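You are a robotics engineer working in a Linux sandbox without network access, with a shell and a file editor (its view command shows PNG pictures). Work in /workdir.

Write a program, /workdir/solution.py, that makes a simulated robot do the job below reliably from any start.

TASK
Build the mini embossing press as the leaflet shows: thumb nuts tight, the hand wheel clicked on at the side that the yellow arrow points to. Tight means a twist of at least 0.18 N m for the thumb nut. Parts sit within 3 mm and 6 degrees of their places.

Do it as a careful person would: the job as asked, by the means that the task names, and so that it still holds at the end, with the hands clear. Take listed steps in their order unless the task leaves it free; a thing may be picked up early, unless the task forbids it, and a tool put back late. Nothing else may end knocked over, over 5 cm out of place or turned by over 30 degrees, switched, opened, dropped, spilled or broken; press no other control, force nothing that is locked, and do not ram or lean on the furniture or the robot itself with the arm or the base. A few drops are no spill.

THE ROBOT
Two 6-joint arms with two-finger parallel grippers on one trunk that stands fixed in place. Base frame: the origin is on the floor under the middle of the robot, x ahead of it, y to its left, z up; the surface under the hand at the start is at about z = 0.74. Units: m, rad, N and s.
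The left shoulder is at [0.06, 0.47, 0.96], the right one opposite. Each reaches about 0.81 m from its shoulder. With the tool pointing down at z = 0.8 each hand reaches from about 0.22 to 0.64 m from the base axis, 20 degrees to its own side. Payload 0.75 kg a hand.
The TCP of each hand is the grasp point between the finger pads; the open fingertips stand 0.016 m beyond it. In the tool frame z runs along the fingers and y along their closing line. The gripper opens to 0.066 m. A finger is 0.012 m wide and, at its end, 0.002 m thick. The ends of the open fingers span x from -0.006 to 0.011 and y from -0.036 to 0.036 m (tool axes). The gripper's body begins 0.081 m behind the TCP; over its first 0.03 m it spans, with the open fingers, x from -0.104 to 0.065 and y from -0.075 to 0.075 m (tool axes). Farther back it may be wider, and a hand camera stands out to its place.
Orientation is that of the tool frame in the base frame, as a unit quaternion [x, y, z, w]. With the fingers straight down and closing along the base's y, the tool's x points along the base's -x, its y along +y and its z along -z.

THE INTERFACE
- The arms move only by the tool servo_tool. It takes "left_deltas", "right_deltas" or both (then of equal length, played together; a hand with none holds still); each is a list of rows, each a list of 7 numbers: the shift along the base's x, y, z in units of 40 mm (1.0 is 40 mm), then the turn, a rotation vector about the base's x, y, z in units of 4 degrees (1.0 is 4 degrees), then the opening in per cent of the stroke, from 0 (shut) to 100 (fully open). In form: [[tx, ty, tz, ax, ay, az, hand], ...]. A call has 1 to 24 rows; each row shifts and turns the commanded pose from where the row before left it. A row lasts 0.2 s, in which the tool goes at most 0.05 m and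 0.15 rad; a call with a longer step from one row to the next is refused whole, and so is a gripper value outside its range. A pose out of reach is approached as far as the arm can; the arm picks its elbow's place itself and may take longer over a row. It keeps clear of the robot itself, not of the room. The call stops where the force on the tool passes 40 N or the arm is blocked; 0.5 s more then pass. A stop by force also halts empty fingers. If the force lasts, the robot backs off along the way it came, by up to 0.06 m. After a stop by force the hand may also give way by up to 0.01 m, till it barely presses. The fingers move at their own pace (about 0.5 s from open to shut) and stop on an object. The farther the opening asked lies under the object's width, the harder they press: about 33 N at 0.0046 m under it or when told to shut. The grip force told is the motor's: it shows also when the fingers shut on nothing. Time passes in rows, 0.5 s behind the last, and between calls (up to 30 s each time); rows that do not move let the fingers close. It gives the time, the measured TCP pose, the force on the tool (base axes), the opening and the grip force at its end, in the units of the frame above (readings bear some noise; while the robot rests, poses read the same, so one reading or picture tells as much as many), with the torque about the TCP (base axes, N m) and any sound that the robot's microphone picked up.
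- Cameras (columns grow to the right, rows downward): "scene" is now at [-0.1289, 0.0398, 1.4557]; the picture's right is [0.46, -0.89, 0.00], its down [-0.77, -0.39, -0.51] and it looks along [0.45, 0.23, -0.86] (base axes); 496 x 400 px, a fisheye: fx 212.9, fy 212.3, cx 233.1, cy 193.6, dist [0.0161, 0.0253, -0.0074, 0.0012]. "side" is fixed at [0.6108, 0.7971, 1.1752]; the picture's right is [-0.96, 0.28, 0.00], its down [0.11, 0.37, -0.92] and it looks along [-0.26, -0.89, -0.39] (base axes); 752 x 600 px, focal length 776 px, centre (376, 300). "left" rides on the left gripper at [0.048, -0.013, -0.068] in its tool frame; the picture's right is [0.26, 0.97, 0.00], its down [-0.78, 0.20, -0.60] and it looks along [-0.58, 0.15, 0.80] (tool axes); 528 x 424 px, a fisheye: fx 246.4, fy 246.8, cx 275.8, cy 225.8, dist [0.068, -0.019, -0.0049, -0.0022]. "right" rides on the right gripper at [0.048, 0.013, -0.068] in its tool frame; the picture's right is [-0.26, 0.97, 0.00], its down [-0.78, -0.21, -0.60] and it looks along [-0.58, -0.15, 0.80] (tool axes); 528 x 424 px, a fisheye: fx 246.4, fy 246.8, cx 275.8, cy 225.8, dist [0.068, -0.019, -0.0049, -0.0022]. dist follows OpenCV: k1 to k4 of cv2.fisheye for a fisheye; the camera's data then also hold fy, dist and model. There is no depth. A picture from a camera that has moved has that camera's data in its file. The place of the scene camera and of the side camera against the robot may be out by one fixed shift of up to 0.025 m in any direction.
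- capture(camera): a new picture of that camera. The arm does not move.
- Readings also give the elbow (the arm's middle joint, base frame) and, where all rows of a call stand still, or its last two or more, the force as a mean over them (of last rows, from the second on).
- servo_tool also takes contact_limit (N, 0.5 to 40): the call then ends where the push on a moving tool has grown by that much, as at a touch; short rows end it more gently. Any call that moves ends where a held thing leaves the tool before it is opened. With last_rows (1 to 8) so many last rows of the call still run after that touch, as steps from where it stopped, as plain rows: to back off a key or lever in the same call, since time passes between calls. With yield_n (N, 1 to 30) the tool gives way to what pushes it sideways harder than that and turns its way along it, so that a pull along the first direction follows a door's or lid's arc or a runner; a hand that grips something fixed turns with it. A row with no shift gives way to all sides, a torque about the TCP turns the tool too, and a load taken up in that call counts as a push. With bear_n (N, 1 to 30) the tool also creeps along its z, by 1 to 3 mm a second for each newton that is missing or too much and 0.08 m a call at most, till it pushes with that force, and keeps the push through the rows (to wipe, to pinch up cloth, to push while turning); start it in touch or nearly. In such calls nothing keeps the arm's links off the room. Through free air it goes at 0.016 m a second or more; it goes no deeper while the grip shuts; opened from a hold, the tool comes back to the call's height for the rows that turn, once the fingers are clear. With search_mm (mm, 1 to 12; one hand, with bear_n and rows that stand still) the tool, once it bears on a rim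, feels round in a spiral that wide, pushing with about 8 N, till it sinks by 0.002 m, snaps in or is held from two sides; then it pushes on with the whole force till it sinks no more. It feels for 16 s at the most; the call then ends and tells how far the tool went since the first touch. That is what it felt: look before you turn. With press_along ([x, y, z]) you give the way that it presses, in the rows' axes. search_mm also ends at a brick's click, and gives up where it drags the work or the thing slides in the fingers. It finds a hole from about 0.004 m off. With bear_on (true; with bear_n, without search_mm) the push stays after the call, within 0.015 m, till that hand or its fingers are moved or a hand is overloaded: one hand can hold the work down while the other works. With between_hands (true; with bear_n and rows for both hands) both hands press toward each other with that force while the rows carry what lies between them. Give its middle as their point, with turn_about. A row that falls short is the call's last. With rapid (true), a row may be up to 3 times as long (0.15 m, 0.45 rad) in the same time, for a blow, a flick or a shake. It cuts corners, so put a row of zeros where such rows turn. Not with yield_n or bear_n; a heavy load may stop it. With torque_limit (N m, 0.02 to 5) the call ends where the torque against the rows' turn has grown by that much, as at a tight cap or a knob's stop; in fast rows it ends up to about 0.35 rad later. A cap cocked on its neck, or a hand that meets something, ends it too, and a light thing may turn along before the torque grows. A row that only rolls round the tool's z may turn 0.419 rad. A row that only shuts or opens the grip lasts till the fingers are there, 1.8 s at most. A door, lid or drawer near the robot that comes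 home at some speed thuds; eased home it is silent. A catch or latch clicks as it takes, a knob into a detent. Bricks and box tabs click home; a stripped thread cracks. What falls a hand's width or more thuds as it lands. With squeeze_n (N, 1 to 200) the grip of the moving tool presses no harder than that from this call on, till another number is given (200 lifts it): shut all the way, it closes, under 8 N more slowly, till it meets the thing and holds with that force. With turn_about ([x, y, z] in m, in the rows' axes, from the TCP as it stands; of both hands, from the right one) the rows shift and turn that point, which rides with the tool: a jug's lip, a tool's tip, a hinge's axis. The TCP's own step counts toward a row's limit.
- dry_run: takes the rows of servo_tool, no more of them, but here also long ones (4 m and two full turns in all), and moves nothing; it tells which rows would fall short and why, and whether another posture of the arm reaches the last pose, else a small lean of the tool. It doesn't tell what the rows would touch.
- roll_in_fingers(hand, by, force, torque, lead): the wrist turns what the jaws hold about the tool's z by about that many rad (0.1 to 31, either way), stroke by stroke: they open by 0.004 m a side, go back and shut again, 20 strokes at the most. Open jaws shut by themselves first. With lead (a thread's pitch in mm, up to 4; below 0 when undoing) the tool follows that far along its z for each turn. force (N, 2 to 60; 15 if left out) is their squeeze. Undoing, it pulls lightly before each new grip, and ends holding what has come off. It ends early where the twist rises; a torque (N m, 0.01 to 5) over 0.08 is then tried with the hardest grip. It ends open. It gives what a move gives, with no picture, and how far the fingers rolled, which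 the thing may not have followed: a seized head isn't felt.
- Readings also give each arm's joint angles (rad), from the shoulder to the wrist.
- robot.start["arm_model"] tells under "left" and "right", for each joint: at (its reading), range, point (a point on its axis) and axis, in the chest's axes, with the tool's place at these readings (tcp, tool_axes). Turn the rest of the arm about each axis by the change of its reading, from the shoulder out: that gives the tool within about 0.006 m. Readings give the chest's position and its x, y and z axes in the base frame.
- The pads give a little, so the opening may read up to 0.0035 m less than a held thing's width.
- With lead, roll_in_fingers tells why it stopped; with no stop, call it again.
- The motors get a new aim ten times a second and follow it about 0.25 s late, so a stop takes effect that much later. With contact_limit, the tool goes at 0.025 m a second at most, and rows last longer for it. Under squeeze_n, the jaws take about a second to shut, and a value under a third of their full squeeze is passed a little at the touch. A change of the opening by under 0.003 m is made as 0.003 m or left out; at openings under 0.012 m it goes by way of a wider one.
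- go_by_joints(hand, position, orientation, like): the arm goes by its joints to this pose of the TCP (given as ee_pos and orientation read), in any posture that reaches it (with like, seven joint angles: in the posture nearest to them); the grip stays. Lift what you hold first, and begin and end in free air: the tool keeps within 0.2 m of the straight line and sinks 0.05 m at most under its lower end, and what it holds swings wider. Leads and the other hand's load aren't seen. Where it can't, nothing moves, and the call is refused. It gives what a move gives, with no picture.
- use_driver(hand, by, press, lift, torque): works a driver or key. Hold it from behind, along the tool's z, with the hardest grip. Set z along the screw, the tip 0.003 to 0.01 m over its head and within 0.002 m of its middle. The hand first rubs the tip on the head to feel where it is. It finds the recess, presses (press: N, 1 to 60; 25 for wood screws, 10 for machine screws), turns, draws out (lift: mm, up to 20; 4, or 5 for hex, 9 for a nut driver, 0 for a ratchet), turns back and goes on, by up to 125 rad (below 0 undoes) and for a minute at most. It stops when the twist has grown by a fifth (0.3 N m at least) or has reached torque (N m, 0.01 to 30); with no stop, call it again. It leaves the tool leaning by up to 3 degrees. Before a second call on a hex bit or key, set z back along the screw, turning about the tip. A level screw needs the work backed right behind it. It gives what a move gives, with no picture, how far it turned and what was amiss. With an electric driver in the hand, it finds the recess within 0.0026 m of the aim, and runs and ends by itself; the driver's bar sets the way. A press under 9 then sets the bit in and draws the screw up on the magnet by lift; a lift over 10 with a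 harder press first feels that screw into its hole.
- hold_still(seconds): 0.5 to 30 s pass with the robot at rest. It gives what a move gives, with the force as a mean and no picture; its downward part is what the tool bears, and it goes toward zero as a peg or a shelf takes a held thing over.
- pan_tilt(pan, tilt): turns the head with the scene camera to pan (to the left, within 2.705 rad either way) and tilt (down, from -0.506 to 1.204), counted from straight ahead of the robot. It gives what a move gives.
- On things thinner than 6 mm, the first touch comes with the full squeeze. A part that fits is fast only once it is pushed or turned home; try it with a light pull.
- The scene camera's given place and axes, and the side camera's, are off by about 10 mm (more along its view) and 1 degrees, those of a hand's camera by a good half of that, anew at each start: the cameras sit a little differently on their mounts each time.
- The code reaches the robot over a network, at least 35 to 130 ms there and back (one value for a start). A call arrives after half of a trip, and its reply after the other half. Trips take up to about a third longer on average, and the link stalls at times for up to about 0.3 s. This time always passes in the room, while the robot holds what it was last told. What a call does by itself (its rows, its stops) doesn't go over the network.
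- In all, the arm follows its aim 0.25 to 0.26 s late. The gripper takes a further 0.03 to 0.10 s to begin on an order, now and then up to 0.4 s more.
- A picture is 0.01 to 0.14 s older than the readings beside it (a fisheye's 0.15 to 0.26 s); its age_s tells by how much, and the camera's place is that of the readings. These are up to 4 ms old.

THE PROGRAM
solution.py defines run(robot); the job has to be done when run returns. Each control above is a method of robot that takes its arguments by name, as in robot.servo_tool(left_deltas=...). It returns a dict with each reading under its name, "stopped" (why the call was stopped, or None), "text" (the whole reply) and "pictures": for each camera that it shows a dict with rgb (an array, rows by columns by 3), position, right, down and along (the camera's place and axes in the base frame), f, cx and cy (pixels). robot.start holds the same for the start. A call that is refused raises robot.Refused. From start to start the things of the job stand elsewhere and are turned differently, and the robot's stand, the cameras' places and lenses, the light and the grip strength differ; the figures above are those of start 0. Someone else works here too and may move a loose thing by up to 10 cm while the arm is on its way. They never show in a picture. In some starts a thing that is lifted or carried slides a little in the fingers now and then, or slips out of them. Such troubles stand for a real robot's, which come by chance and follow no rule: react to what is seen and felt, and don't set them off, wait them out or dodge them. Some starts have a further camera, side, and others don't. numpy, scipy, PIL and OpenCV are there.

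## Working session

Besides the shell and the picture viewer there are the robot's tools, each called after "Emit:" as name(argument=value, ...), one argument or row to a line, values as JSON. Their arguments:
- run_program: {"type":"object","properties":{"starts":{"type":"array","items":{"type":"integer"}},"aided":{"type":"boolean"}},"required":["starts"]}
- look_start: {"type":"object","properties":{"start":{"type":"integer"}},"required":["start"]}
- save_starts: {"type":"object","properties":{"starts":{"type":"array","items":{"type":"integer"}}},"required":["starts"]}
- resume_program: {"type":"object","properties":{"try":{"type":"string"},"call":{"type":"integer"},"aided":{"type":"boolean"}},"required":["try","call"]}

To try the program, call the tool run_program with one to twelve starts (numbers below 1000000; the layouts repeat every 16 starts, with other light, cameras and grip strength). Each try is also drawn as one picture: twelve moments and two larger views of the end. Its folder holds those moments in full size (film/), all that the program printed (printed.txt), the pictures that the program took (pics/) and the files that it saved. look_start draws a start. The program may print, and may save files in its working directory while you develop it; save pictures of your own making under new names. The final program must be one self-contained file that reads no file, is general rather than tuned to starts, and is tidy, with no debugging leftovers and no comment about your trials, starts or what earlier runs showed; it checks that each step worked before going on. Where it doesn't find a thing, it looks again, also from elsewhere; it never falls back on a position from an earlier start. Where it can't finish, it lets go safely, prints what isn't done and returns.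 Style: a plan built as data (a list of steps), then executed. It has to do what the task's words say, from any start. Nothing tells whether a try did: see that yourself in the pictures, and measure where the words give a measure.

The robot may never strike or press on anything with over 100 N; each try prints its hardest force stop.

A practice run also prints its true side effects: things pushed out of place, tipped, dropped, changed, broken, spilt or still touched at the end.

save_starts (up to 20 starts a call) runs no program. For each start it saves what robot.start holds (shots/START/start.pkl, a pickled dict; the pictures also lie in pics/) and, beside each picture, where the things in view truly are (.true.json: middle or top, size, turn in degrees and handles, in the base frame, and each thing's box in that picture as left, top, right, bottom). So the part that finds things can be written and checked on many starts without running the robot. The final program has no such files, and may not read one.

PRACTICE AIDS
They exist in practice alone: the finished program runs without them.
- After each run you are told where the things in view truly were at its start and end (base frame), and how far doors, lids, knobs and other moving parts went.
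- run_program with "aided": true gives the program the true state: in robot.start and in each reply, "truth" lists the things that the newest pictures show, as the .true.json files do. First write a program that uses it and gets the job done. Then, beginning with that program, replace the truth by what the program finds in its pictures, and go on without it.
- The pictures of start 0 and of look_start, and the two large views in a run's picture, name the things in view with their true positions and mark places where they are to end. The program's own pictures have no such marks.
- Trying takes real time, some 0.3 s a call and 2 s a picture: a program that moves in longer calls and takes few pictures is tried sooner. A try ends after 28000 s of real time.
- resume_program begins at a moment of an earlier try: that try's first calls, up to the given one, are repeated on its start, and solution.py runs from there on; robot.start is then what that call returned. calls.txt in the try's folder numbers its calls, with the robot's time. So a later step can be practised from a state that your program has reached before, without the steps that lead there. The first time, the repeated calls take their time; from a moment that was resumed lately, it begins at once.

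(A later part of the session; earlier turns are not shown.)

```bash
cd /workdir; python3 -c "
import json,glob,pickle
for s in range(16):
    th={}
    st=pickle.load(open(f'shots/{s}/start.pkl','rb'))
    print('=== start',s, list(st['pictures']), st['left_ee_pos'], st['right_ee_pos'], st['head pan, tilt'], st['chest position'], st['chest axes'][0])
    t=json.load(open(f'shots/{s}/pics/000_scene.true.json'))['things']
    for x in sorted(t,key=lambda x:x['name']): print('  ',x['name'],x['centre'],x['size'],x['yaw'],x['tilt'],x['foot_top_z'], {k:v for k,v in x.items() if k not in ('name','centre','size','yaw','tilt','foot_top_z','box')} or '')
"; python3 -c "
import importlib
for m in ['torch','sklearn','skimage','matplotlib','mujoco','numba','PIL']:
    try: print(m, importlib.import_module(m).__version__)
    except Exception as e: print(m,'no')
"; which gcc g++ cc
```

```text
=== start 0 ['scene', 'right', 'left', 'side'] [0.4537, 0.2999, 0.9977] [0.3476, -0.0547, 0.991] [0.473, 1.037] [-0.0001, 0.0, 0.9601] [1.0, 0.0004, 0.0]
   bearing block [0.461, 0.317, 0.761] [0.024, 0.021, 0.025] 95.0 0 [0.749, 0.774] 
   bearing block [0.6, 0.108, 0.761] [0.024, 0.021, 0.025] -11.0 0 [0.749, 0.774] 
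   feed bed [0.622, 0.309, 0.764] [0.052, 0.058, 0.035] 84.0 13 [0.74, 0.788] 
   feed bed [0.581, -0.26, 0.766] [0.052, 0.058, 0.035] -155.0 0 [0.749, 0.784] 
   grey project board [0.45, 0.03, 0.753] [0.66, 0.32, 0.026] -90.0 0 [0.74, 0.766] 
   hand wheel [0.425, -0.239, 0.775] [0.052, 0.052, 0.028] 15.0 90 [0.749, 0.801] 
   press base [0.485, 0.03, 0.805] [0.136, 0.172, 0.111] -90.0 0 [0.749, 0.86] 
   rubber roller [0.349, 0.225, 0.765] [0.032, 0.032, 0.112] 4.0 90 [0.748, 0.782] 
   side frame [0.535, 0.155, 0.788] [0.018, 0.074, 0.078] -90.0 0 [0.749, 0.827] 
   side frame [0.535, 0.213, 0.788] [0.018, 0.074, 0.078] -90.0 0 [0.749, 0.827] 
   steel roller [0.349, -0.165, 0.765] [0.032, 0.032, 0.133] 4.0 90 [0.747, 0.782] 
   thumb nut [0.292, 0.07, 0.756] [0.026, 0.026, 0.015] -156.0 0 [0.749, 0.764] 
   thumb nut [0.306, -0.012, 0.756] [0.026, 0.026, 0.015] -18.0 0 [0.749, 0.764] 
   thumb nut [0.435, -0.095, 0.756] [0.026, 0.026, 0.015] -90.0 0 [0.749, 0.764] 
   thumb nut [0.443, -0.148, 0.756] [0.026, 0.026, 0.015] -143.0 0 [0.749, 0.764] 
   top bridge [0.551, -0.118, 0.774] [0.116, 0.074, 0.044] -155.0 0 [0.752, 0.796] 
=== start 1 ['scene', 'right', 'left', 'side'] [0.325, 0.2631, 1.0761] [0.352, -0.0038, 0.9873] [-0.077, 1.035] [0.0, -0.0001, 0.9601] [1.0, 0.0, 0.0]
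   bearing block [0.294, 0.089, 0.761] [0.024, 0.021, 0.025] 90.0 0 [0.749, 0.774] 
   bearing block [0.559, 0.319, 0.761] [0.024, 0.021, 0.025] -81.0 0 [0.749, 0.774] 
   feed bed [0.51, 0.399, 0.766] [0.052, 0.058, 0.035] -25.0 0 [0.749, 0.784] 
   feed bed [0.514, -0.199, 0.766] [0.052, 0.058, 0.035] 25.0 0 [0.749, 0.784] 
   grey project board [0.45, 0.08, 0.753] [0.66, 0.32, 0.026] -90.0 0 [0.74, 0.766] 
   hand wheel [0.425, -0.189, 0.775] [0.052, 0.052, 0.028] 14.0 90 [0.749, 0.801] 
   press base [0.485, 0.08, 0.805] [0.136, 0.172, 0.111] -90.0 0 [0.749, 0.86] 
   rubber roller [0.349, 0.275, 0.765] [0.032, 0.032, 0.112] 4.0 90 [0.748, 0.782] 
   side frame [0.535, 0.205, 0.788] [0.018, 0.074, 0.078] -90.0 0 [0.749, 0.827] 
   side frame [0.535, 0.263, 0.788] [0.018, 0.074, 0.078] -90.0 0 [0.749, 0.827] 
   steel roller [0.349, -0.116, 0.765] [0.032, 0.032, 0.133] 4.0 90 [0.747, 0.782] 
   thumb nut [0.393, 0.214, 0.756] [0.026, 0.026, 0.015] 82.0 0 [0.749, 0.764] 
   thumb nut [0.34, 0.045, 0.756] [0.026, 0.026, 0.015] -90.0 0 [0.749, 0.764] 
   thumb nut [0.447, -0.054, 0.756] [0.026, 0.026, 0.015] 149.0 0 [0.749, 0.764] 
   thumb nut [0.436, -0.138, 0.756] [0.026, 0.026, 0.015] 165.0 0 [0.749, 0.764] 
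   top bridge [0.535, -0.08, 0.774] [0.116, 0.074, 0.044] -90.0 0 [0.752, 0.796] 
=== start 2 ['scene', 'right', 'left', 'side'] [0.33, 0.1257, 1.0508] [0.3736, -0.1852, 1.0182] [-0.541, 1.183] [0.0001, 0.0, 0.9599] [1.0, 0.0, 0.0]
   bearing block [0.472, 0.208, 0.761] [0.024, 0.021, 0.025] 120.0 0 [0.749, 0.774] 
   bearing block [0.375, -0.035, 0.761] [0.024, 0.021, 0.025] -78.0 0 [0.749, 0.774] 
   feed bed [0.606, 0.208, 0.766] [0.052, 0.058, 0.035] -113.0 0 [0.749, 0.784] 
   feed bed [0.552, -0.38, 0.766] [0.052, 0.058, 0.035] 6.0 0 [0.749, 0.784] 
   grey project board [0.5, -0.07, 0.753] [0.66, 0.32, 0.026] -90.0 0 [0.74, 0.766] 
   hand wheel [0.475, -0.339, 0.775] [0.052, 0.052, 0.028] 14.0 90 [0.749, 0.801] 
   press base [0.535, -0.07, 0.805] [0.136, 0.172, 0.111] -90.0 0 [0.749, 0.86] 
   rubber roller [0.399, 0.125, 0.765] [0.032, 0.032, 0.112] 4.0 90 [0.748, 0.782] 
   side frame [0.585, 0.055, 0.788] [0.018, 0.074, 0.078] -90.0 0 [0.749, 0.827] 
   side frame [0.585, 0.113, 0.788] [0.018, 0.074, 0.078] -90.0 0 [0.749, 0.827] 
   steel roller [0.399, -0.266, 0.765] [0.032, 0.032, 0.133] 4.0 90 [0.747, 0.782] 
   thumb nut [0.42, 0.04, 0.756] [0.026, 0.026, 0.015] 0.0 0 [0.749, 0.764] 
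   thumb nut [0.39, -0.105, 0.756] [0.026, 0.026, 0.015] -90.0 0 [0.749, 0.764] 
   thumb nut [0.506, -0.243, 0.756] [0.026, 0.026, 0.015] -23.0 0 [0.749, 0.764] 
   thumb nut [0.454, -0.263, 0.756] [0.026, 0.026, 0.015] -170.0 0 [0.749, 0.764] 
   top bridge [0.611, -0.285, 0.771] [0.116, 0.074, 0.044] -1.0 24 [0.736, 0.806] 
=== start 3 ['scene', 'right', 'left', 'side'] [0.3328, 0.1166, 1.0085] [0.3322, -0.1177, 1.015] [-0.431, 1.094] [0.0001, 0.0, 0.96] [1.0, 0.0, 0.0]
   bearing block [0.632, -0.043, 0.75] [0.024, 0.021, 0.025] 67.0 90 [0.74, 0.761] 
   bearing block [0.593, 0.283, 0.75] [0.024, 0.021, 0.025] -20.0 90 [0.74, 0.761] 
   feed bed [0.456, 0.249, 0.766] [0.052, 0.058, 0.035] -84.0 0 [0.749, 0.784] 
   feed bed [0.589, -0.451, 0.757] [0.052, 0.058, 0.035] -51.0 0 [0.74, 0.775] 
   grey project board [0.45, -0.07, 0.753] [0.66, 0.32, 0.026] -90.0 0 [0.74, 0.766] 
   hand wheel [0.425, -0.339, 0.775] [0.052, 0.052, 0.028] 14.0 90 [0.749, 0.801] 
   press base [0.485, -0.07, 0.805] [0.136, 0.172, 0.111] -90.0 0 [0.749, 0.86] 
   rubber roller [0.349, 0.125, 0.765] [0.032, 0.032, 0.112] 4.0 90 [0.748, 0.782] 
   side frame [0.535, 0.055, 0.788] [0.018, 0.074, 0.078] -90.0 0 [0.749, 0.827] 
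   side frame [0.535, 0.113, 0.788] [0.018, 0.074, 0.078] -90.0 0 [0.749, 0.827] 
   steel roller [0.349, -0.266, 0.765] [0.032, 0.032, 0.133] 4.0 90 [0.747, 0.782] 
   thumb nut [0.307, -0.006, 0.756] [0.026, 0.026, 0.015] 42.0 0 [0.749, 0.764] 
   thumb nut [0.298, -0.086, 0.756] [0.026, 0.026, 0.015] -45.0 0 [0.749, 0.764] 
   thumb nut [0.465, -0.203, 0.756] [0.026, 0.026, 0.015] 59.0 0 [0.749, 0.764] 
   thumb nut [0.403, -0.238, 0.756] [0.026, 0.026, 0.015] 115.0 0 [0.749, 0.764] 
   top bridge [0.535, -0.23, 0.774] [0.116, 0.074, 0.044] -90.0 0 [0.752, 0.796] 
=== start 4 ['scene', 'right', 'left', 'side'] [0.4272, 0.2594, 1.0116] [0.3391, -0.0956, 1.0271] [0.429, 0.576] [0.0001, -0.0, 0.9599] [1.0, 0.0004, 0.0]
   bearing block [0.631, 0.049, 0.75] [0.024, 0.021, 0.025] 73.0 90 [0.74, 0.761] 
   bearing block [0.596, 0.27, 0.761] [0.024, 0.021, 0.025] -42.0 0 [0.749, 0.774] 
   feed bed [0.492, 0.348, 0.766] [0.052, 0.058, 0.035] 113.0 0 [0.749, 0.784] 
   feed bed [0.55, -0.29, 0.766] [0.052, 0.058, 0.035] 94.0 0 [0.749, 0.784] 
   grey project board [0.45, 0.03, 0.753] [0.66, 0.32, 0.026] -90.0 0 [0.74, 0.766] 
   hand wheel [0.425, -0.239, 0.775] [0.052, 0.052, 0.028] 15.0 90 [0.749, 0.801] 
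   press base [0.485, 0.03, 0.805] [0.136, 0.172, 0.111] -90.0 0 [0.749, 0.86] 
   rubber roller [0.349, 0.225, 0.765] [0.032, 0.032, 0.112] 4.0 90 [0.748, 0.782] 
   side frame [0.535, 0.155, 0.788] [0.018, 0.074, 0.078] -90.0 0 [0.749, 0.827] 
   side frame [0.535, 0.213, 0.788] [0.018, 0.074, 0.078] -90.0 0 [0.749, 0.827] 
   steel roller [0.349, -0.165, 0.765] [0.032, 0.032, 0.133] 4.0 90 [0.747, 0.782] 
   thumb nut [0.314, 0.11, 0.756] [0.026, 0.026, 0.015] -54.0 0 [0.749, 0.764] 
   thumb nut [0.294, 0.048, 0.756] [0.026, 0.026, 0.015] 34.0 0 [0.749, 0.764] 
   thumb nut [0.435, -0.095, 0.756] [0.026, 0.026, 0.015] -90.0 0 [0.749, 0.764] 
   thumb nut [0.412, -0.182, 0.756] [0.026, 0.026, 0.015] 38.0 0 [0.749, 0.764] 
   top bridge [0.577, -0.158, 0.771] [0.116, 0.074, 0.044] -115.0 25 [0.735, 0.808] 
=== start 5 ['scene', 'right', 'left', 'side'] [0.3818, 0.3184, 0.9958] [0.2829, -0.0549, 1.0616] [0.136, 0.593] [0.0, -0.0003, 0.9601] [1.0, 0.0004, 0.0]
   bearing block [0.513, 0.437, 0.752] [0.024, 0.021, 0.025] 97.0 90 [0.74, 0.764] 
   bearing block [0.456, 0.341, 0.761] [0.024, 0.021, 0.025] 75.0 0 [0.749, 0.774] 
   feed bed [0.604, 0.321, 0.766] [0.052, 0.058, 0.035] 96.0 0 [0.749, 0.784] 
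   feed bed [0.622, -0.22, 0.766] [0.052, 0.058, 0.035] 25.0 0 [0.749, 0.784] 
   grey project board [0.5, 0.08, 0.753] [0.66, 0.32, 0.026] -90.0 0 [0.74, 0.766] 
   hand wheel [0.475, -0.189, 0.775] [0.052, 0.052, 0.028] 15.0 90 [0.749, 0.801] 
   press base [0.535, 0.08, 0.805] [0.136, 0.172, 0.111] -90.0 0 [0.749, 0.86] 
   rubber roller [0.399, 0.275, 0.765] [0.032, 0.032, 0.112] 4.0 90 [0.748, 0.782] 
   side frame [0.585, 0.205, 0.788] [0.018, 0.074, 0.078] -90.0 0 [0.749, 0.827] 
   side frame [0.585, 0.263, 0.788] [0.018, 0.074, 0.078] -90.0 0 [0.749, 0.827] 
   steel roller [0.399, -0.115, 0.765] [0.032, 0.032, 0.133] 4.0 90 [0.747, 0.782] 
   thumb nut [0.36, 0.134, 0.756] [0.026, 0.026, 0.015] -157.0 0 [0.749, 0.764] 
   thumb nut [0.366, 0.019, 0.756] [0.026, 0.026, 0.015] 170.0 0 [0.749, 0.764] 
   thumb nut [0.493, -0.029, 0.756] [0.026, 0.026, 0.015] -104.0 0 [0.749, 0.764] 
   thumb nut [0.479, -0.137, 0.756] [0.026, 0.026, 0.015] 2.0 0 [0.749, 0.764] 
   top bridge [0.585, -0.08, 0.774] [0.116, 0.074, 0.044] -90.0 0 [0.752, 0.796] 
=== start 6 ['scene', 'right', 'left', 'side'] [0.4596, 0.2966, 0.9955] [0.3433, -0.0759, 0.964] [0.037, 1.201] [0.0001, -0.0, 0.96] [1.0, 0.0, 0.0]
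   bearing block [0.627, 0.043, 0.753] [0.024, 0.021, 0.025] 98.0 36 [0.737, 0.769] 
   bearing block [0.468, 0.323, 0.761] [0.024, 0.021, 0.025] -103.0 0 [0.749, 0.774] 
   feed bed [0.625, 0.263, 0.764] [0.052, 0.058, 0.035] -89.0 13 [0.74, 0.787] 
   feed bed [0.547, -0.324, 0.763] [0.052, 0.058, 0.035] -126.0 9 [0.74, 0.786] 
   grey project board [0.45, 0.03, 0.753] [0.66, 0.32, 0.026] -90.0 0 [0.74, 0.766] 
   hand wheel [0.425, -0.239, 0.775] [0.052, 0.052, 0.028] 15.0 90 [0.749, 0.801] 
   press base [0.485, 0.03, 0.805] [0.136, 0.172, 0.111] -90.0 0 [0.749, 0.86] 
   rubber roller [0.349, 0.225, 0.765] [0.032, 0.032, 0.112] 4.0 90 [0.748, 0.782] 
   side frame [0.535, 0.155, 0.788] [0.018, 0.074, 0.078] -90.0 0 [0.749, 0.827] 
   side frame [0.535, 0.213, 0.788] [0.018, 0.074, 0.078] -90.0 0 [0.749, 0.827] 
   steel roller [0.349, -0.166, 0.765] [0.032, 0.032, 0.133] 4.0 90 [0.747, 0.782] 
   thumb nut [0.297, 0.12, 0.756] [0.026, 0.026, 0.015] 70.0 0 [0.749, 0.764] 
   thumb nut [0.313, 0.01, 0.756] [0.026, 0.026, 0.015] -32.0 0 [0.749, 0.764] 
   thumb nut [0.459, -0.084, 0.756] [0.026, 0.026, 0.015] -173.0 0 [0.749, 0.764] 
   thumb nut [0.405, -0.134, 0.756] [0.026, 0.026, 0.015] 139.0 0 [0.749, 0.764] 
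   top bridge [0.544, -0.201, 0.771] [0.116, 0.074, 0.044] -178.0 0 [0.749, 0.793] 
=== start 7 ['scene', 'right', 'left', 'side'] [0.3619, 0.2084, 1.0381] [0.398, -0.1216, 0.964] [0.316, 0.7] [0.0, -0.0001, 0.96] [1.0, 0.0004, 0.0]
   bearing block [0.512, 0.292, 0.761] [0.024, 0.021, 0.025] -71.0 0 [0.749, 0.774] 
   bearing block [0.527, 0.39, 0.75] [0.024, 0.021, 0.025] 4.0 90 [0.74, 0.761] 
   feed bed [0.572, 0.3, 0.766] [0.052, 0.058, 0.035] -81.0 0 [0.749, 0.784] 
   feed bed [0.515, -0.284, 0.766] [0.052, 0.058, 0.035] 85.0 0 [0.749, 0.784] 
   grey project board [0.45, 0.03, 0.753] [0.66, 0.32, 0.026] -90.0 0 [0.74, 0.766] 
   hand wheel [0.425, -0.239, 0.775] [0.052, 0.052, 0.028] 15.0 90 [0.749, 0.801] 
   press base [0.485, 0.03, 0.805] [0.136, 0.172, 0.111] -90.0 0 [0.749, 0.86] 
   rubber roller [0.349, 0.225, 0.765] [0.032, 0.032, 0.112] 4.0 90 [0.748, 0.782] 
   side frame [0.535, 0.155, 0.788] [0.018, 0.074, 0.078] -90.0 0 [0.749, 0.827] 
   side frame [0.535, 0.213, 0.788] [0.018, 0.074, 0.078] -90.0 0 [0.749, 0.827] 
   steel roller [0.349, -0.165, 0.765] [0.032, 0.032, 0.133] 4.0 90 [0.747, 0.782] 
   thumb nut [0.304, 0.015, 0.756] [0.026, 0.026, 0.015] -112.0 0 [0.749, 0.764] 
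   thumb nut [0.33, -0.056, 0.756] [0.026, 0.026, 0.015] 32.0 0 [0.749, 0.764] 
   thumb nut [0.435, -0.095, 0.756] [0.026, 0.026, 0.015] -90.0 0 [0.749, 0.764] 
   thumb nut [0.414, -0.145, 0.756] [0.026, 0.026, 0.015] -13.0 0 [0.749, 0.764] 
   top bridge [0.603, -0.156, 0.769] [0.116, 0.074, 0.044] -93.0 38 [0.729, 0.809] 
=== start 8 ['scene', 'right', 'left', 'side'] [0.322, 0.1453, 1.0377] [0.3249, -0.1373, 1.0179] [-0.099, 1.044] [0.0, 0.0001, 0.9599] [1.0, 0.0, 0.0]
   bearing block [0.39, 0.284, 0.752] [0.024, 0.021, 0.025] -97.0 90 [0.74, 0.764] 
   bearing block [0.266, 0.02, 0.761] [0.024, 0.021, 0.025] 175.0 0 [0.749, 0.774] 
   feed bed [0.434, 0.179, 0.766] [0.052, 0.058, 0.035] 163.0 0 [0.749, 0.784] 
   feed bed [0.385, -0.455, 0.757] [0.052, 0.058, 0.035] 120.0 0 [0.74, 0.775] 
   grey project board [0.4, -0.07, 0.753] [0.66, 0.32, 0.026] -90.0 0 [0.74, 0.766] 
   hand wheel [0.375, -0.339, 0.775] [0.052, 0.052, 0.028] 14.0 90 [0.749, 0.801] 
   press base [0.435, -0.07, 0.805] [0.136, 0.172, 0.111] -90.0 0 [0.749, 0.86] 
   rubber roller [0.299, 0.125, 0.765] [0.032, 0.032, 0.112] 4.0 90 [0.748, 0.782] 
   side frame [0.485, 0.055, 0.788] [0.018, 0.074, 0.078] -90.0 0 [0.749, 0.827] 
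   side frame [0.485, 0.113, 0.788] [0.018, 0.074, 0.078] -90.0 0 [0.749, 0.827] 
   steel roller [0.299, -0.266, 0.765] [0.032, 0.032, 0.133] 4.0 90 [0.747, 0.782] 
   thumb nut [0.309, 0.036, 0.756] [0.026, 0.026, 0.015] -112.0 0 [0.749, 0.764] 
   thumb nut [0.264, -0.146, 0.756] [0.026, 0.026, 0.015] -128.0 0 [0.749, 0.764] 
   thumb nut [0.462, -0.228, 0.756] [0.026, 0.026, 0.015] -118.0 0 [0.749, 0.764] 
   thumb nut [0.385, -0.255, 0.756] [0.026, 0.026, 0.015] -90.0 0 [0.749, 0.764] 
   top bridge [0.545, -0.353, 0.767] [0.116, 0.074, 0.044] 179.0 5 [0.74, 0.795] 
=== start 9 ['scene', 'right', 'left', 'side'] [0.4005, 0.3021, 1.0277] [0.28, -0.0681, 1.0474] [-0.316, 0.782] [0.0, 0.0, 0.9599] [1.0, 0.0, 0.0]
   bearing block [0.323, -0.046, 0.761] [0.024, 0.021, 0.025] -135.0 0 [0.749, 0.774] 
   bearing block [0.298, 0.108, 0.761] [0.024, 0.021, 0.025] -29.0 0 [0.749, 0.774] 
   feed bed [0.432, 0.274, 0.766] [0.052, 0.058, 0.035] 154.0 0 [0.749, 0.784] 
   feed bed [0.497, -0.337, 0.757] [0.052, 0.058, 0.035] -12.0 0 [0.74, 0.775] 
   grey project board [0.45, 0.03, 0.753] [0.66, 0.32, 0.026] -90.0 0 [0.74, 0.766] 
   hand wheel [0.425, -0.239, 0.775] [0.052, 0.052, 0.028] 14.0 90 [0.749, 0.801] 
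   press base [0.485, 0.03, 0.805] [0.136, 0.172, 0.111] -90.0 0 [0.749, 0.86] 
   rubber roller [0.349, 0.225, 0.765] [0.032, 0.032, 0.112] 4.0 90 [0.748, 0.782] 
   side frame [0.535, 0.155, 0.788] [0.018, 0.074, 0.078] -90.0 0 [0.749, 0.827] 
   side frame [0.535, 0.213, 0.788] [0.018, 0.074, 0.078] -90.0 0 [0.749, 0.827] 
   steel roller [0.349, -0.166, 0.765] [0.032, 0.032, 0.133] 4.0 90 [0.747, 0.782] 
   thumb nut [0.347, 0.139, 0.756] [0.026, 0.026, 0.015] -63.0 0 [0.749, 0.764] 
   thumb nut [0.321, 0.01, 0.756] [0.026, 0.026, 0.015] 2.0 0 [0.749, 0.764] 
   thumb nut [0.435, -0.095, 0.756] [0.026, 0.026, 0.015] -90.0 0 [0.749, 0.764] 
   thumb nut [0.401, -0.169, 0.756] [0.026, 0.026, 0.015] -135.0 0 [0.749, 0.764] 
   top bridge [0.545, -0.176, 0.773] [0.116, 0.074, 0.044] 101.0 2 [0.749, 0.798] 
=== start 10 ['scene', 'right', 'left', 'side'] [0.3928, 0.3214, 1.0286] [0.3427, -0.0832, 0.9892] [-0.271, 0.569] [-0.0001, 0.0, 0.9603] [1.0, 0.0, 0.0]
   bearing block [0.373, 0.271, 0.761] [0.024, 0.021, 0.025] 150.0 0 [0.749, 0.774] 
   bearing block [0.556, 0.18, 0.761] [0.024, 0.021, 0.025] -151.0 0 [0.749, 0.774] 
   feed bed [0.567, 0.332, 0.765] [0.052, 0.058, 0.035] 130.0 13 [0.74, 0.791] 
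   feed bed [0.468, -0.307, 0.765] [0.052, 0.058, 0.035] -116.0 14 [0.74, 0.791] 
   grey project board [0.4, 0.03, 0.753] [0.66, 0.32, 0.026] -90.0 0 [0.74, 0.766] 
   hand wheel [0.375, -0.239, 0.775] [0.052, 0.052, 0.028] 14.0 90 [0.749, 0.801] 
   press base [0.435, 0.03, 0.805] [0.136, 0.172, 0.111] -90.0 0 [0.749, 0.86] 
   rubber roller [0.299, 0.225, 0.765] [0.032, 0.032, 0.112] 4.0 90 [0.748, 0.782] 
   side frame [0.485, 0.155, 0.788] [0.018, 0.074, 0.078] -90.0 0 [0.749, 0.827] 
   side frame [0.485, 0.213, 0.788] [0.018, 0.074, 0.078] -90.0 0 [0.749, 0.827] 
   steel roller [0.299, -0.166, 0.765] [0.032, 0.032, 0.133] 4.0 90 [0.747, 0.782] 
   thumb nut [0.272, 0.012, 0.756] [0.026, 0.026, 0.015] 41.0 0 [0.749, 0.764] 
   thumb nut [0.264, -0.054, 0.756] [0.026, 0.026, 0.015] 9.0 0 [0.749, 0.764] 
   thumb nut [0.373, -0.071, 0.756] [0.026, 0.026, 0.015] -147.0 0 [0.749, 0.764] 
   thumb nut [0.347, -0.155, 0.756] [0.026, 0.026, 0.015] -113.0 0 [0.749, 0.764] 
   top bridge [0.529, -0.109, 0.772] [0.116, 0.074, 0.044] -160.0 11 [0.737, 0.807] 
=== start 11 ['scene', 'right', 'left', 'side'] [0.3433, 0.0778, 0.9632] [0.3637, -0.2043, 1.0317] [-0.483, 0.972] [0.0, -0.0001, 0.9599] [1.0, 0.0004, 0.0]
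   bearing block [0.342, 0.09, 0.761] [0.024, 0.021, 0.025] 109.0 0 [0.749, 0.774] 
   bearing block [0.491, 0.206, 0.761] [0.024, 0.021, 0.025] -161.0 0 [0.749, 0.774] 
   feed bed [0.417, 0.202, 0.766] [0.052, 0.058, 0.035] 26.0 0 [0.749, 0.784] 
   feed bed [0.536, -0.412, 0.766] [0.052, 0.058, 0.035] -49.0 0 [0.749, 0.784] 
   grey project board [0.4, -0.12, 0.753] [0.66, 0.32, 0.026] -90.0 0 [0.74, 0.766] 
   hand wheel [0.375, -0.389, 0.775] [0.052, 0.052, 0.028] 14.0 90 [0.749, 0.801] 
   press base [0.435, -0.12, 0.805] [0.136, 0.172, 0.111] -90.0 0 [0.749, 0.86] 
   rubber roller [0.299, 0.075, 0.765] [0.032, 0.032, 0.112] 4.0 90 [0.748, 0.782] 
   side frame [0.485, 0.005, 0.788] [0.018, 0.074, 0.078] -90.0 0 [0.749, 0.827] 
   side frame [0.485, 0.063, 0.788] [0.018, 0.074, 0.078] -90.0 0 [0.749, 0.827] 
   steel roller [0.299, -0.315, 0.765] [0.032, 0.032, 0.133] 4.0 90 [0.747, 0.782] 
   thumb nut [0.296, -0.064, 0.756] [0.026, 0.026, 0.015] 51.0 0 [0.749, 0.764] 
   thumb nut [0.279, -0.206, 0.756] [0.026, 0.026, 0.015] -75.0 0 [0.749, 0.764] 
   thumb nut [0.36, -0.282, 0.756] [0.026, 0.026, 0.015] -166.0 0 [0.749, 0.764] 
   thumb nut [0.418, -0.326, 0.756] [0.026, 0.026, 0.015] 79.0 0 [0.749, 0.764] 
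   top bridge [0.485, -0.28, 0.774] [0.116, 0.074, 0.044] -90.0 0 [0.752, 0.796] 
=== start 12 ['scene', 'right', 'left', 'side'] [0.3468, 0.2961, 1.0089] [0.2775, -0.0793, 1.0534] [0.204, 0.649] [-0.0, -0.0002, 0.9601] [1.0, 0.0, 0.0]
   bearing block [0.389, 0.324, 0.761] [0.024, 0.021, 0.025] 110.0 0 [0.749, 0.774] 
   bearing block [0.296, 0.247, 0.761] [0.024, 0.021, 0.025] -46.0 0 [0.749, 0.774] 
   feed bed [0.458, 0.338, 0.766] [0.052, 0.058, 0.035] -19.0 0 [0.749, 0.784] 
   feed bed [0.403, -0.359, 0.757] [0.052, 0.058, 0.035] 51.0 0 [0.74, 0.775] 
   grey project board [0.45, 0.03, 0.753] [0.66, 0.32, 0.026] -90.0 0 [0.74, 0.766] 
   hand wheel [0.425, -0.239, 0.775] [0.052, 0.052, 0.028] 14.0 90 [0.749, 0.801] 
   press base [0.485, 0.03, 0.805] [0.136, 0.172, 0.111] -90.0 0 [0.749, 0.86] 
   rubber roller [0.349, 0.225, 0.765] [0.032, 0.032, 0.112] 4.0 90 [0.748, 0.782] 
   side frame [0.535, 0.155, 0.788] [0.018, 0.074, 0.078] -90.0 0 [0.749, 0.827] 
   side frame [0.535, 0.213, 0.788] [0.018, 0.074, 0.078] -90.0 0 [0.749, 0.827] 
   steel roller [0.349, -0.166, 0.765] [0.032, 0.032, 0.133] 4.0 90 [0.747, 0.782] 
   thumb nut [0.334, 0.1, 0.756] [0.026, 0.026, 0.015] 83.0 0 [0.749, 0.764] 
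   thumb nut [0.355, -0.071, 0.756] [0.026, 0.026, 0.015] -104.0 0 [0.749, 0.764] 
   thumb nut [0.435, -0.095, 0.756] [0.026, 0.026, 0.015] -90.0 0 [0.749, 0.764] 
   thumb nut [0.465, -0.159, 0.756] [0.026, 0.026, 0.015] 120.0 0 [0.749, 0.764] 
   top bridge [0.535, -0.13, 0.774] [0.116, 0.074, 0.044] -90.0 0 [0.752, 0.796] 
=== start 13 ['scene', 'right', 'left', 'side'] [0.3174, 0.1553, 1.0702] [0.2667, -0.1086, 1.0712] [-0.054, 1.131] [-0.0002, -0.0, 0.9599] [1.0, 0.0, 0.0]
   bearing block [0.426, 0.192, 0.761] [0.024, 0.021, 0.025] -166.0 0 [0.749, 0.774] 
   bearing block [0.342, -0.049, 0.761] [0.024, 0.021, 0.025] -74.0 0 [0.749, 0.774] 
   feed bed [0.527, 0.243, 0.766] [0.052, 0.058, 0.035] 22.0 0 [0.749, 0.784] 
   feed bed [0.464, -0.435, 0.757] [0.052, 0.058, 0.035] -80.0 0 [0.74, 0.775] 
   grey project board [0.45, -0.07, 0.753] [0.66, 0.32, 0.026] -90.0 0 [0.74, 0.766] 
   hand wheel [0.425, -0.339, 0.775] [0.052, 0.052, 0.028] 14.0 90 [0.749, 0.801] 
   press base [0.485, -0.07, 0.805] [0.136, 0.172, 0.111] -90.0 0 [0.749, 0.86] 
   rubber roller [0.349, 0.125, 0.765] [0.032, 0.032, 0.112] 4.0 90 [0.748, 0.782] 
   side frame [0.535, 0.055, 0.788] [0.018, 0.074, 0.078] -90.0 0 [0.749, 0.827] 
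   side frame [0.535, 0.113, 0.788] [0.018, 0.074, 0.078] -90.0 0 [0.749, 0.827] 
   steel roller [0.349, -0.266, 0.765] [0.032, 0.032, 0.133] 4.0 90 [0.747, 0.782] 
   thumb nut [0.292, 0.042, 0.756] [0.026, 0.026, 0.015] 172.0 0 [0.749, 0.764] 
   thumb nut [0.297, -0.115, 0.756] [0.026, 0.026, 0.015] 87.0 0 [0.749, 0.764] 
   thumb nut [0.458, -0.213, 0.756] [0.026, 0.026, 0.015] 107.0 0 [0.749, 0.764] 
   thumb nut [0.435, -0.255, 0.756] [0.026, 0.026, 0.015] -90.0 0 [0.749, 0.764] 
   top bridge [0.573, -0.22, 0.774] [0.116, 0.074, 0.044] 124.0 4 [0.747, 0.8] 
=== start 14 ['scene', 'right', 'left', 'side'] [0.3811, 0.3407, 1.0402] [0.3494, -0.0371, 0.9629] [-0.258, 1.197] [0.0001, 0.0002, 0.9601] [1.0, 0.0, 0.0]
   bearing block [0.579, 0.299, 0.761] [0.024, 0.021, 0.025] 92.0 0 [0.749, 0.774] 
   bearing block [0.603, 0.009, 0.761] [0.024, 0.021, 0.025] 37.0 0 [0.749, 0.774] 
   feed bed [0.595, 0.396, 0.766] [0.052, 0.058, 0.035] 34.0 0 [0.749, 0.784] 
   feed bed [0.444, -0.265, 0.764] [0.052, 0.058, 0.035] -40.0 11 [0.74, 0.788] 
   grey project board [0.45, 0.08, 0.753] [0.66, 0.32, 0.026] -90.0 0 [0.74, 0.766] 
   hand wheel [0.425, -0.189, 0.775] [0.052, 0.052, 0.028] 15.0 90 [0.749, 0.801] 
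   press base [0.485, 0.08, 0.805] [0.136, 0.172, 0.111] -90.0 0 [0.749, 0.86] 
   rubber roller [0.349, 0.275, 0.765] [0.032, 0.032, 0.112] 4.0 90 [0.748, 0.782] 
   side frame [0.535, 0.205, 0.788] [0.018, 0.074, 0.078] -90.0 0 [0.749, 0.827] 
   side frame [0.535, 0.263, 0.788] [0.018, 0.074, 0.078] -90.0 0 [0.749, 0.827] 
   steel roller [0.349, -0.116, 0.765] [0.032, 0.032, 0.133] 4.0 90 [0.747, 0.782] 
   thumb nut [0.33, 0.085, 0.756] [0.026, 0.026, 0.015] -4.0 0 [0.749, 0.764] 
   thumb nut [0.34, 0.045, 0.756] [0.026, 0.026, 0.015] -90.0 0 [0.749, 0.764] 
   thumb nut [0.435, -0.045, 0.756] [0.026, 0.026, 0.015] -90.0 0 [0.749, 0.764] 
   thumb nut [0.458, -0.13, 0.756] [0.026, 0.026, 0.015] 77.0 0 [0.749, 0.764] 
   top bridge [0.56, -0.09, 0.774] [0.116, 0.074, 0.044] 152.0 0 [0.752, 0.796] 
=== start 15 ['scene', 'right', 'left', 'side'] [0.3418, 0.0855, 1.0019] [0.3519, -0.2706, 1.0323] [0.098, 0.915] [-0.0001, -0.0, 0.9601] [1.0, 0.0, 0.0]
   bearing block [0.416, 0.175, 0.761] [0.024, 0.021, 0.025] 20.0 0 [0.749, 0.774] 
   bearing block [0.41, -0.239, 0.761] [0.024, 0.021, 0.025] 174.0 0 [0.749, 0.774] 
   feed bed [0.514, 0.125, 0.766] [0.052, 0.058, 0.035] 28.0 0 [0.749, 0.784] 
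   feed bed [0.483, -0.478, 0.763] [0.052, 0.058, 0.035] -133.0 8 [0.74, 0.785] 
   grey project board [0.45, -0.12, 0.753] [0.66, 0.32, 0.026] -90.0 0 [0.74, 0.766] 
   hand wheel [0.425, -0.389, 0.775] [0.052, 0.052, 0.028] 14.0 90 [0.749, 0.801] 
   press base [0.485, -0.12, 0.805] [0.136, 0.172, 0.111] -90.0 0 [0.749, 0.86] 
   rubber roller [0.349, 0.075, 0.765] [0.032, 0.032, 0.112] 4.0 90 [0.748, 0.782] 
   side frame [0.535, 0.005, 0.788] [0.018, 0.074, 0.078] -90.0 0 [0.749, 0.827] 
   side frame [0.535, 0.063, 0.788] [0.018, 0.074, 0.078] -90.0 0 [0.749, 0.827] 
   steel roller [0.349, -0.316, 0.765] [0.032, 0.032, 0.133] 4.0 90 [0.747, 0.782] 
   thumb nut [0.319, -0.101, 0.756] [0.026, 0.026, 0.015] -123.0 0 [0.749, 0.764] 
   thumb nut [0.276, -0.153, 0.752] [0.026, 0.026, 0.015] -89.0 90 [0.737, 0.768] 
   thumb nut [0.451, -0.264, 0.756] [0.026, 0.026, 0.015] 88.0 0 [0.749, 0.764] 
   thumb nut [0.455, -0.329, 0.756] [0.026, 0.026, 0.015] -49.0 0 [0.749, 0.764] 
   top bridge [0.608, -0.281, 0.767] [0.116, 0.074, 0.044] -116.0 25 [0.727, 0.808] 
torch no
sklearn no
skimage no
matplotlib no
mujoco 3.10.0
numba no
PIL 12.3.0which: no gcc in (/usr/local/sbin:/usr/local/bin:/usr/sbin:/usr/bin:/sbin:/bin)
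which: no g++ in (/usr/local/sbin:/usr/local/bin:/usr/sbin:/usr/bin:/sbin:/bin)
which: no cc in (/usr/local/sbin:/usr/local/bin:/usr/sbin:/usr/bin:/sbin:/bin)
```

Emit:
look_start(
  start=7,
)

```text
t: 0.0
left_ee_pos: [0.3619, 0.2084, 1.0381]
left_orientation: [0.001, 1.0, 0.005, -0.006]
left_wrist_force: [0.0, -0.4, 0.7]
left_moment: [-0.01, -0.02, 0.01]
left_finger_gap: 0.066
left_grip_force: 0.1
left_joint angles: [0.714, 0.148, 0.0, 1.457, 0.0, 1.553, 0.712]
left_elbow: [0.1381, 0.4029, 1.248]
right_ee_pos: [0.398, -0.1216, 0.964]
right_orientation: [-0.003, 1.0, -0.006, -0.005]
right_wrist_force: [-1.1, -0.4, -0.4]
right_moment: [0.04, -0.02, 0.0]
right_finger_gap: 0.066
right_grip_force: 0.0
right_joint angles: [0.801, 0.476, 0.0, 1.213, 0.0, 1.468, 0.794]
right_elbow: [0.193, -0.333, 1.199]
chest position: [0.0, -0.0001, 0.96]
chest axes: [[1.0, 0.0004, 0.0], [-0.0004, 1.0, 0.0], [0.0, 0.0, 1.0]]
head pan, tilt: [0.316, 0.7]
pictures: runs/002_start7/pics/000_scene.png, runs/002_start7/pics/000_right.png, runs/002_start7/pics/000_left.png, runs/002_start7/pics/000_side.png
```

```bash
cd /workdir; mkdir -p v; python3 -c "
from PIL import Image
ims=[Image.open(f'shots/{s}/pics/000_side.png') for s in (1,2,3,4)]
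W=Image.new('RGB',(1504,1200))
for i,im in enumerate(ims): W.paste(im,((i%2)*752,(i//2)*600))
W.save('v/a.png')
"
```

```text
(no output)
```

View /workdir/v/a.png

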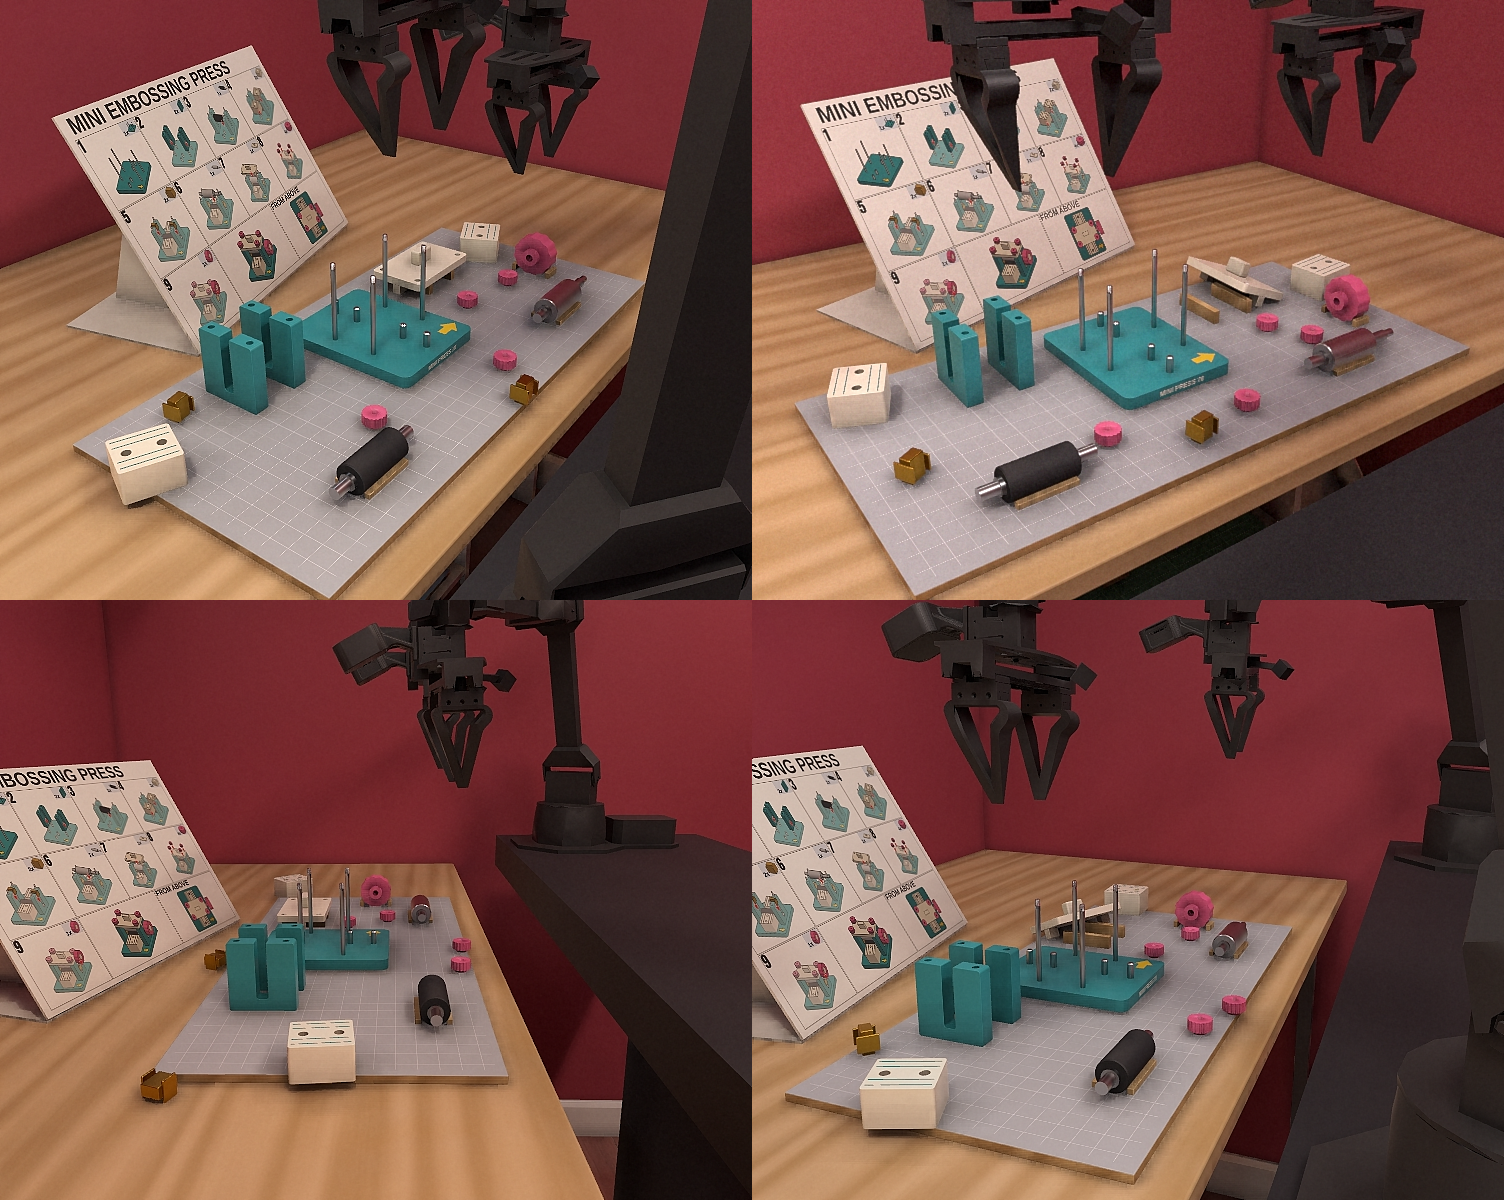

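```bash
cd /workdir; cat > lib0.py <<'EOF'
import numpy as np, pickle, time
from scipy.spatial.transform import Rotation as Rot
DOWN = np.diag([-1.0, 1.0, -1.0])
def Rz(a): return Rot.from_euler('z', a, degrees=True).as_matrix()
def Ry(a): return Rot.from_euler('y', a, degrees=True).as_matrix()
def Rx(a): return Rot.from_euler('x', a, degrees=True).as_matrix()
class B:
    def __init__(s, robot):
        s.r = robot; s.last = robot.start; s.log=[]; s.grip={'left':100,'right':100}
    def pose(s, h):
        return np.array(s.last[h+'_ee_pos']), Rot.from_quat(s.last[h+'_orientation']).as_matrix()
    def call(s, name, **k):
        r = getattr(s.r, name)(**k)
        if 'left_ee_pos' in r: s.last = r
        s.log.append((name, k, r))
        return r
    def rows(s, h, dp, dr, step=0.03, astep=0.12, n=None):
        n = n or int(max(1, np.ceil(np.linalg.norm(dp)/step), np.ceil(np.linalg.norm(dr)/astep)))
        return [list(np.asarray(dp)/n/0.04)+list(np.degrees(dr)/n/4)+[s.grip[h]] for _ in range(n)]
    def go(s, h, p, R=None, **k):
        p0, R0 = s.pose(h)
        dr = np.zeros(3) if R is None else Rot.from_matrix(R@R0.T).as_rotvec()
        rows = s.rows(h, np.asarray(p)-p0, dr, k.pop('step',0.03))
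        for i in range(0, len(rows), 24):
            r = s.call('servo_tool', **{h+'_deltas': [[float(x) for x in q] for q in rows[i:i+24]]}, **k)
        p1,R1=s.pose(h)
        print('go',h,np.round(p,4),'->',p1,'err',np.round((p1-p)*1000,1), 'rot', None if R is None else np.round(np.degrees(Rot.from_matrix(R1@R.T).as_rotvec()),1), r['stopped'], r[h+'_wrist_force'], list(r.get('pictures',{})))
        return r
    def save(s):
        pickle.dump((s.r.start, s.log), open('log.pkl','wb'))
EOF
cat lib0.py > solution.py; cat >> solution.py <<'EOF'
def run(robot):
    b = B(robot)
    print(dir(robot))
    r=b.go('right',[0.35,-0.3,1.0],DOWN); print(r['text']); print(r.keys())
    for y in (0.12,0.03,-0.06):
        for (x,z,t) in ((0.60,1.0,-25),(0.62,0.92,-25)):
            b.go('left',[x,y,z],Ry(t)@DOWN)
            r=b.call('capture',camera='left')
    print(r['text']); print(r.keys())
    b.go('left',[0.45,0.2,1.0],DOWN)
    b.save()
EOF
```

```text
(no output)
```

Emit:
run_program(
  starts=[0],
  aided=true,
)

```text
start 0: the program ran to its end; ended at 12 s after 14 calls; force stops 0; side effects: none; picture: runs/003_start0/film.png
truly, at the start (base frame, m): side frame middle [0.535, 0.155, 0.788], turned -90.0 degrees; bearing block middle [0.461, 0.317, 0.761], turned 95.0 degrees; feed bed middle [0.622, 0.309, 0.764], turned 84.0 degrees; side frame middle [0.535, 0.213, 0.788], turned -90.0 degrees; bearing block middle [0.6, 0.108, 0.761], turned -11.0 degrees; feed bed middle [0.581, -0.26, 0.766], turned -155.0 degrees; rubber roller middle [0.349, 0.225, 0.765], turned 4.0 degrees; steel roller middle [0.349, -0.165, 0.765], turned 4.0 degrees; top bridge middle [0.551, -0.118, 0.774], turned -155.0 degrees; thumb nut middle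 [0.292, 0.07, 0.756], turned -156.0 degrees; thumb nut middle [0.306, -0.012, 0.756], turned -18.0 degrees; thumb nut middle [0.435, -0.095, 0.756], turned -90.0 degrees; thumb nut middle [0.443, -0.148, 0.756], turned -143.0 degrees; hand wheel middle [0.425, -0.239, 0.775], turned 15.0 degrees; grey project board middle [0.45, 0.03, 0.753], turned -90.0 degrees; press base middle [0.485, 0.03, 0.805], turned -90.0 degrees
truly, at the end (base frame, m): side frame middle [0.535, 0.155, 0.788], turned -90.0 degrees; bearing block middle [0.461, 0.317, 0.761], turned 95.0 degrees; feed bed middle [0.622, 0.309, 0.764], turned 84.0 degrees; side frame middle [0.535, 0.213, 0.788], turned -90.0 degrees; bearing block middle [0.6, 0.108, 0.761], turned -11.0 degrees; feed bed middle [0.581, -0.26, 0.766], turned -155.0 degrees; rubber roller middle [0.349, 0.225, 0.765], turned 4.0 degrees; steel roller middle [0.349, -0.165, 0.765], turned 4.0 degrees; top bridge middle [0.551, -0.118, 0.774], turned -155.0 degrees; thumb nut middle [0.292, 0.07, 0.756], turned -156.0 degrees; thumb nut middle [0.306, -0.012, 0.756], turned -18.0 degrees; thumb nut middle [0.435, -0.095, 0.756], turned -90.0 degrees; thumb nut middle [0.443, -0.148, 0.756], turned -143.0 degrees; hand wheel middle [0.425, -0.239, 0.775], turned 15.0 degrees; press base middle [0.485, 0.03, 0.805], turned -90.0 degrees; grey project board middle [0.45, 0.03, 0.753], turned -90.0 degrees
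, '__module__', '__ne__', '__new__', '__reduce__', '__reduce_ex__', '__repr__', '__setattr__', '__sizeof__', '__static_attributes__', '__str__', '__subclasshook__', '__weakref__', '_answer', '_n', 'start']
go right [ 0.35 -0.3   1.  ] -> [ 0.3539 -0.2975  1.0004] err [3.9 2.5 0.4] rot [ 0.3  0.2 -0.3] None [7.4, 4.7, 2.4] []
t: 2.4
left_ee_pos: [0.4537, 0.2995, 0.9977]
left_orientation: [0.001, 1.0, 0.003, -0.009]
left_wrist_force: [-0.3, -0.3, -0.6]
left_moment: [0.02, -0.2, 0.0]
left_finger_gap: 0.0661
left_grip_force: 0.0
left_joint angles: [0.408, 0.26, 0.0, 1.435, 0.002, 1.464, 0.405]
left_elbow: [0.184, 0.4172, 1.2349]
right_ee_pos: [0.3539, -0.2975, 1.0004]
right_orientation: [0.003, 1.0, 0.003, -0.002]
right_wrist_force: [7.4, 4.7, 2.4]
right_moment: [-0.19, 0.17, 0.0]
right_finger_gap: 0.0661
right_grip_force: 0.1
right_joint angles: [0.527, -0.04, 0.0, 1.819, 0.007, 1.365, 0.531]
right_elbow: [0.1012, -0.4461, 1.2621]
right joints allow a turn about the tool's z of: [2.443, -3.491]
chest position: [-0.0001, 0.0, 0.9601]
chest axes: [[1.0, 0.0, 0.0], [0.0, 1.0, 0.0], [0.0, 0.0, 1.0]]
head pan, tilt: [0.473, 1.037]
dict_keys(['stopped', 'text', 't', 'left_ee_pos', 'left_orientation', 'left_wrist_force', 'left_moment', 'left_finger_gap', 'left_grip_force', 'left_joint angles', 'left_elbow', 'right_ee_pos', 'right_orientation', 'right_wrist_force', 'right_moment', 'right_finger_gap', 'right_grip_force', 'right_joint angles', 'right_elbow', "right joints allow a turn about the tool's z of", 'chest position', 'chest axes', 'head pan, tilt', 'truth', 'pictures'])
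go left [0.6  0.12 1.  ] -> [0.5903 0.1317 0.996 ] err [-9.7 11.7 -4. ] rot [ 0.   1.6 -0.2] None [-8.3, 6.0, -2.0] []
go left [0.62 0.12 0.92] -> [0.6169 0.1209 0.9192] err [-3.1  0.9 -0.8] rot [ 0.3  0.5 -0.2] None [-3.6, 3.2, 1.4] []
go left [0.6  0.03 1.  ] -> [0.6172 0.1207 0.919 ] err [ 17.2  90.7 -81. ] rot [ 0.3  0.4 -0.2] None [-2.7, 2.1, 1.5] []
go left [0.62 0.03 0.92] -> [0.6173 0.1207 0.919 ] err [-2.7 90.7 -1. ] rot [ 0.3  0.4 -0.2] None [-2.5, 1.7, 1.6] []
go left [ 0.6  -0.06  1.  ] -> [0.6171 0.1203 0.919 ] err [ 17.1 180.3 -81. ] rot [0.2 0.3 0. ] None [-1.5, 1.8, 1.6] []
go left [ 0.62 -0.06  0.92] -> [0.6155 0.1168 0.9193] err [ -4.5 176.8  -0.7] rot [ 0.1  0.2 -0.1] None [-2.1, 0.4, 2.2] []
taken
dict_keys(['stopped', 'text', 'taken', 'truth', 'pictures'])
go left [0.45 0.2  1.  ] -> [0.4563 0.1963 0.9949] err [ 6.3 -3.7 -5.1] rot [ 0.2 -0.3  0.3] None [10.8, -8.8, 1.3] []
```

```bash
cd /workdir; ls -R runs/003_start0; cat runs/003_start0/calls.txt; python3 -c "
import pickle
st,log=pickle.load(open('runs/003_start0/log.pkl','rb'))
print(log[4][2]['text']); print(log[5][2]['text'])
"; ls pics runs
```

```text
runs/003_start0:
calls.txt
film
film.png
log.pkl
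pics
printed.txt
solution.py

runs/003_start0/film:
00_0s.png
01_0s.png
02_6s.png
03_6s.png
04_6s.png
05_6s.png
06_11s.png
07_11s.png
08_11s.png
09_11s.png
10_12s.png
11_12s.png

runs/003_start0/pics:
000_left.json
000_left.png
000_right.json
000_right.png
000_scene.json
000_scene.png
000_side.json
000_side.png
003_left.json
003_left.png
006_left.json
006_left.png
008_left.json
008_left.png
010_left.json
010_left.png
012_left.json
012_left.png
014_left.json
014_left.png
1 2.4 s servo_tool
2 4.6 s servo_tool
3 4.7 s capture
4 5.9 s servo_tool
5 6.0 s capture
6 6.8 s servo_tool
7 6.8 s capture
8 7.6 s servo_tool
9 7.7 s capture
10 8.5 s servo_tool
11 8.6 s capture
12 9.4 s servo_tool
13 9.4 s capture
14 11.5 s servo_tool
taken
t: 6.8
left_ee_pos: [0.6172, 0.1207, 0.919]
left_orientation: [0.002, 0.977, 0.002, 0.213]
left_wrist_force: [-2.7, 2.1, 1.5]
left_moment: [0.01, 0.19, 0.0]
left_finger_gap: 0.0661
left_grip_force: 0.1
left_joint angles: [0.635, 1.126, 0.0, 0.225, -0.253, 1.443, 0.618]
left_elbow: [0.299, 0.2938, 1.0351]
left hand out of reach, approached as far as the arm can: row 1 (row 1: the arm is stretched; short by 0.026 m and 0.0 rad)
right_ee_pos: [0.353, -0.2976, 1.0002]
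right_orientation: [0.003, 1.0, 0.003, -0.002]
right_wrist_force: [6.8, 3.6, 1.4]
right_moment: [-0.13, 0.13, 0.01]
right_finger_gap: 0.0661
right_grip_force: 0.0
right_joint angles: [0.527, -0.042, 0.0, 1.822, 0.007, 1.363, 0.529]
right_elbow: [0.1012, -0.4461, 1.2621]
left joints allow a turn about the tool's z of: [3.665, -2.443]
chest position: [-0.0001, 0.0, 0.9601]
chest axes: [[1.0, 0.0, 0.0], [0.0, 1.0, 0.0], [0.0, 0.0, 1.0]]
head pan, tilt: [0.473, 1.037]
pics:

runs:
002_start7
003_start0
```

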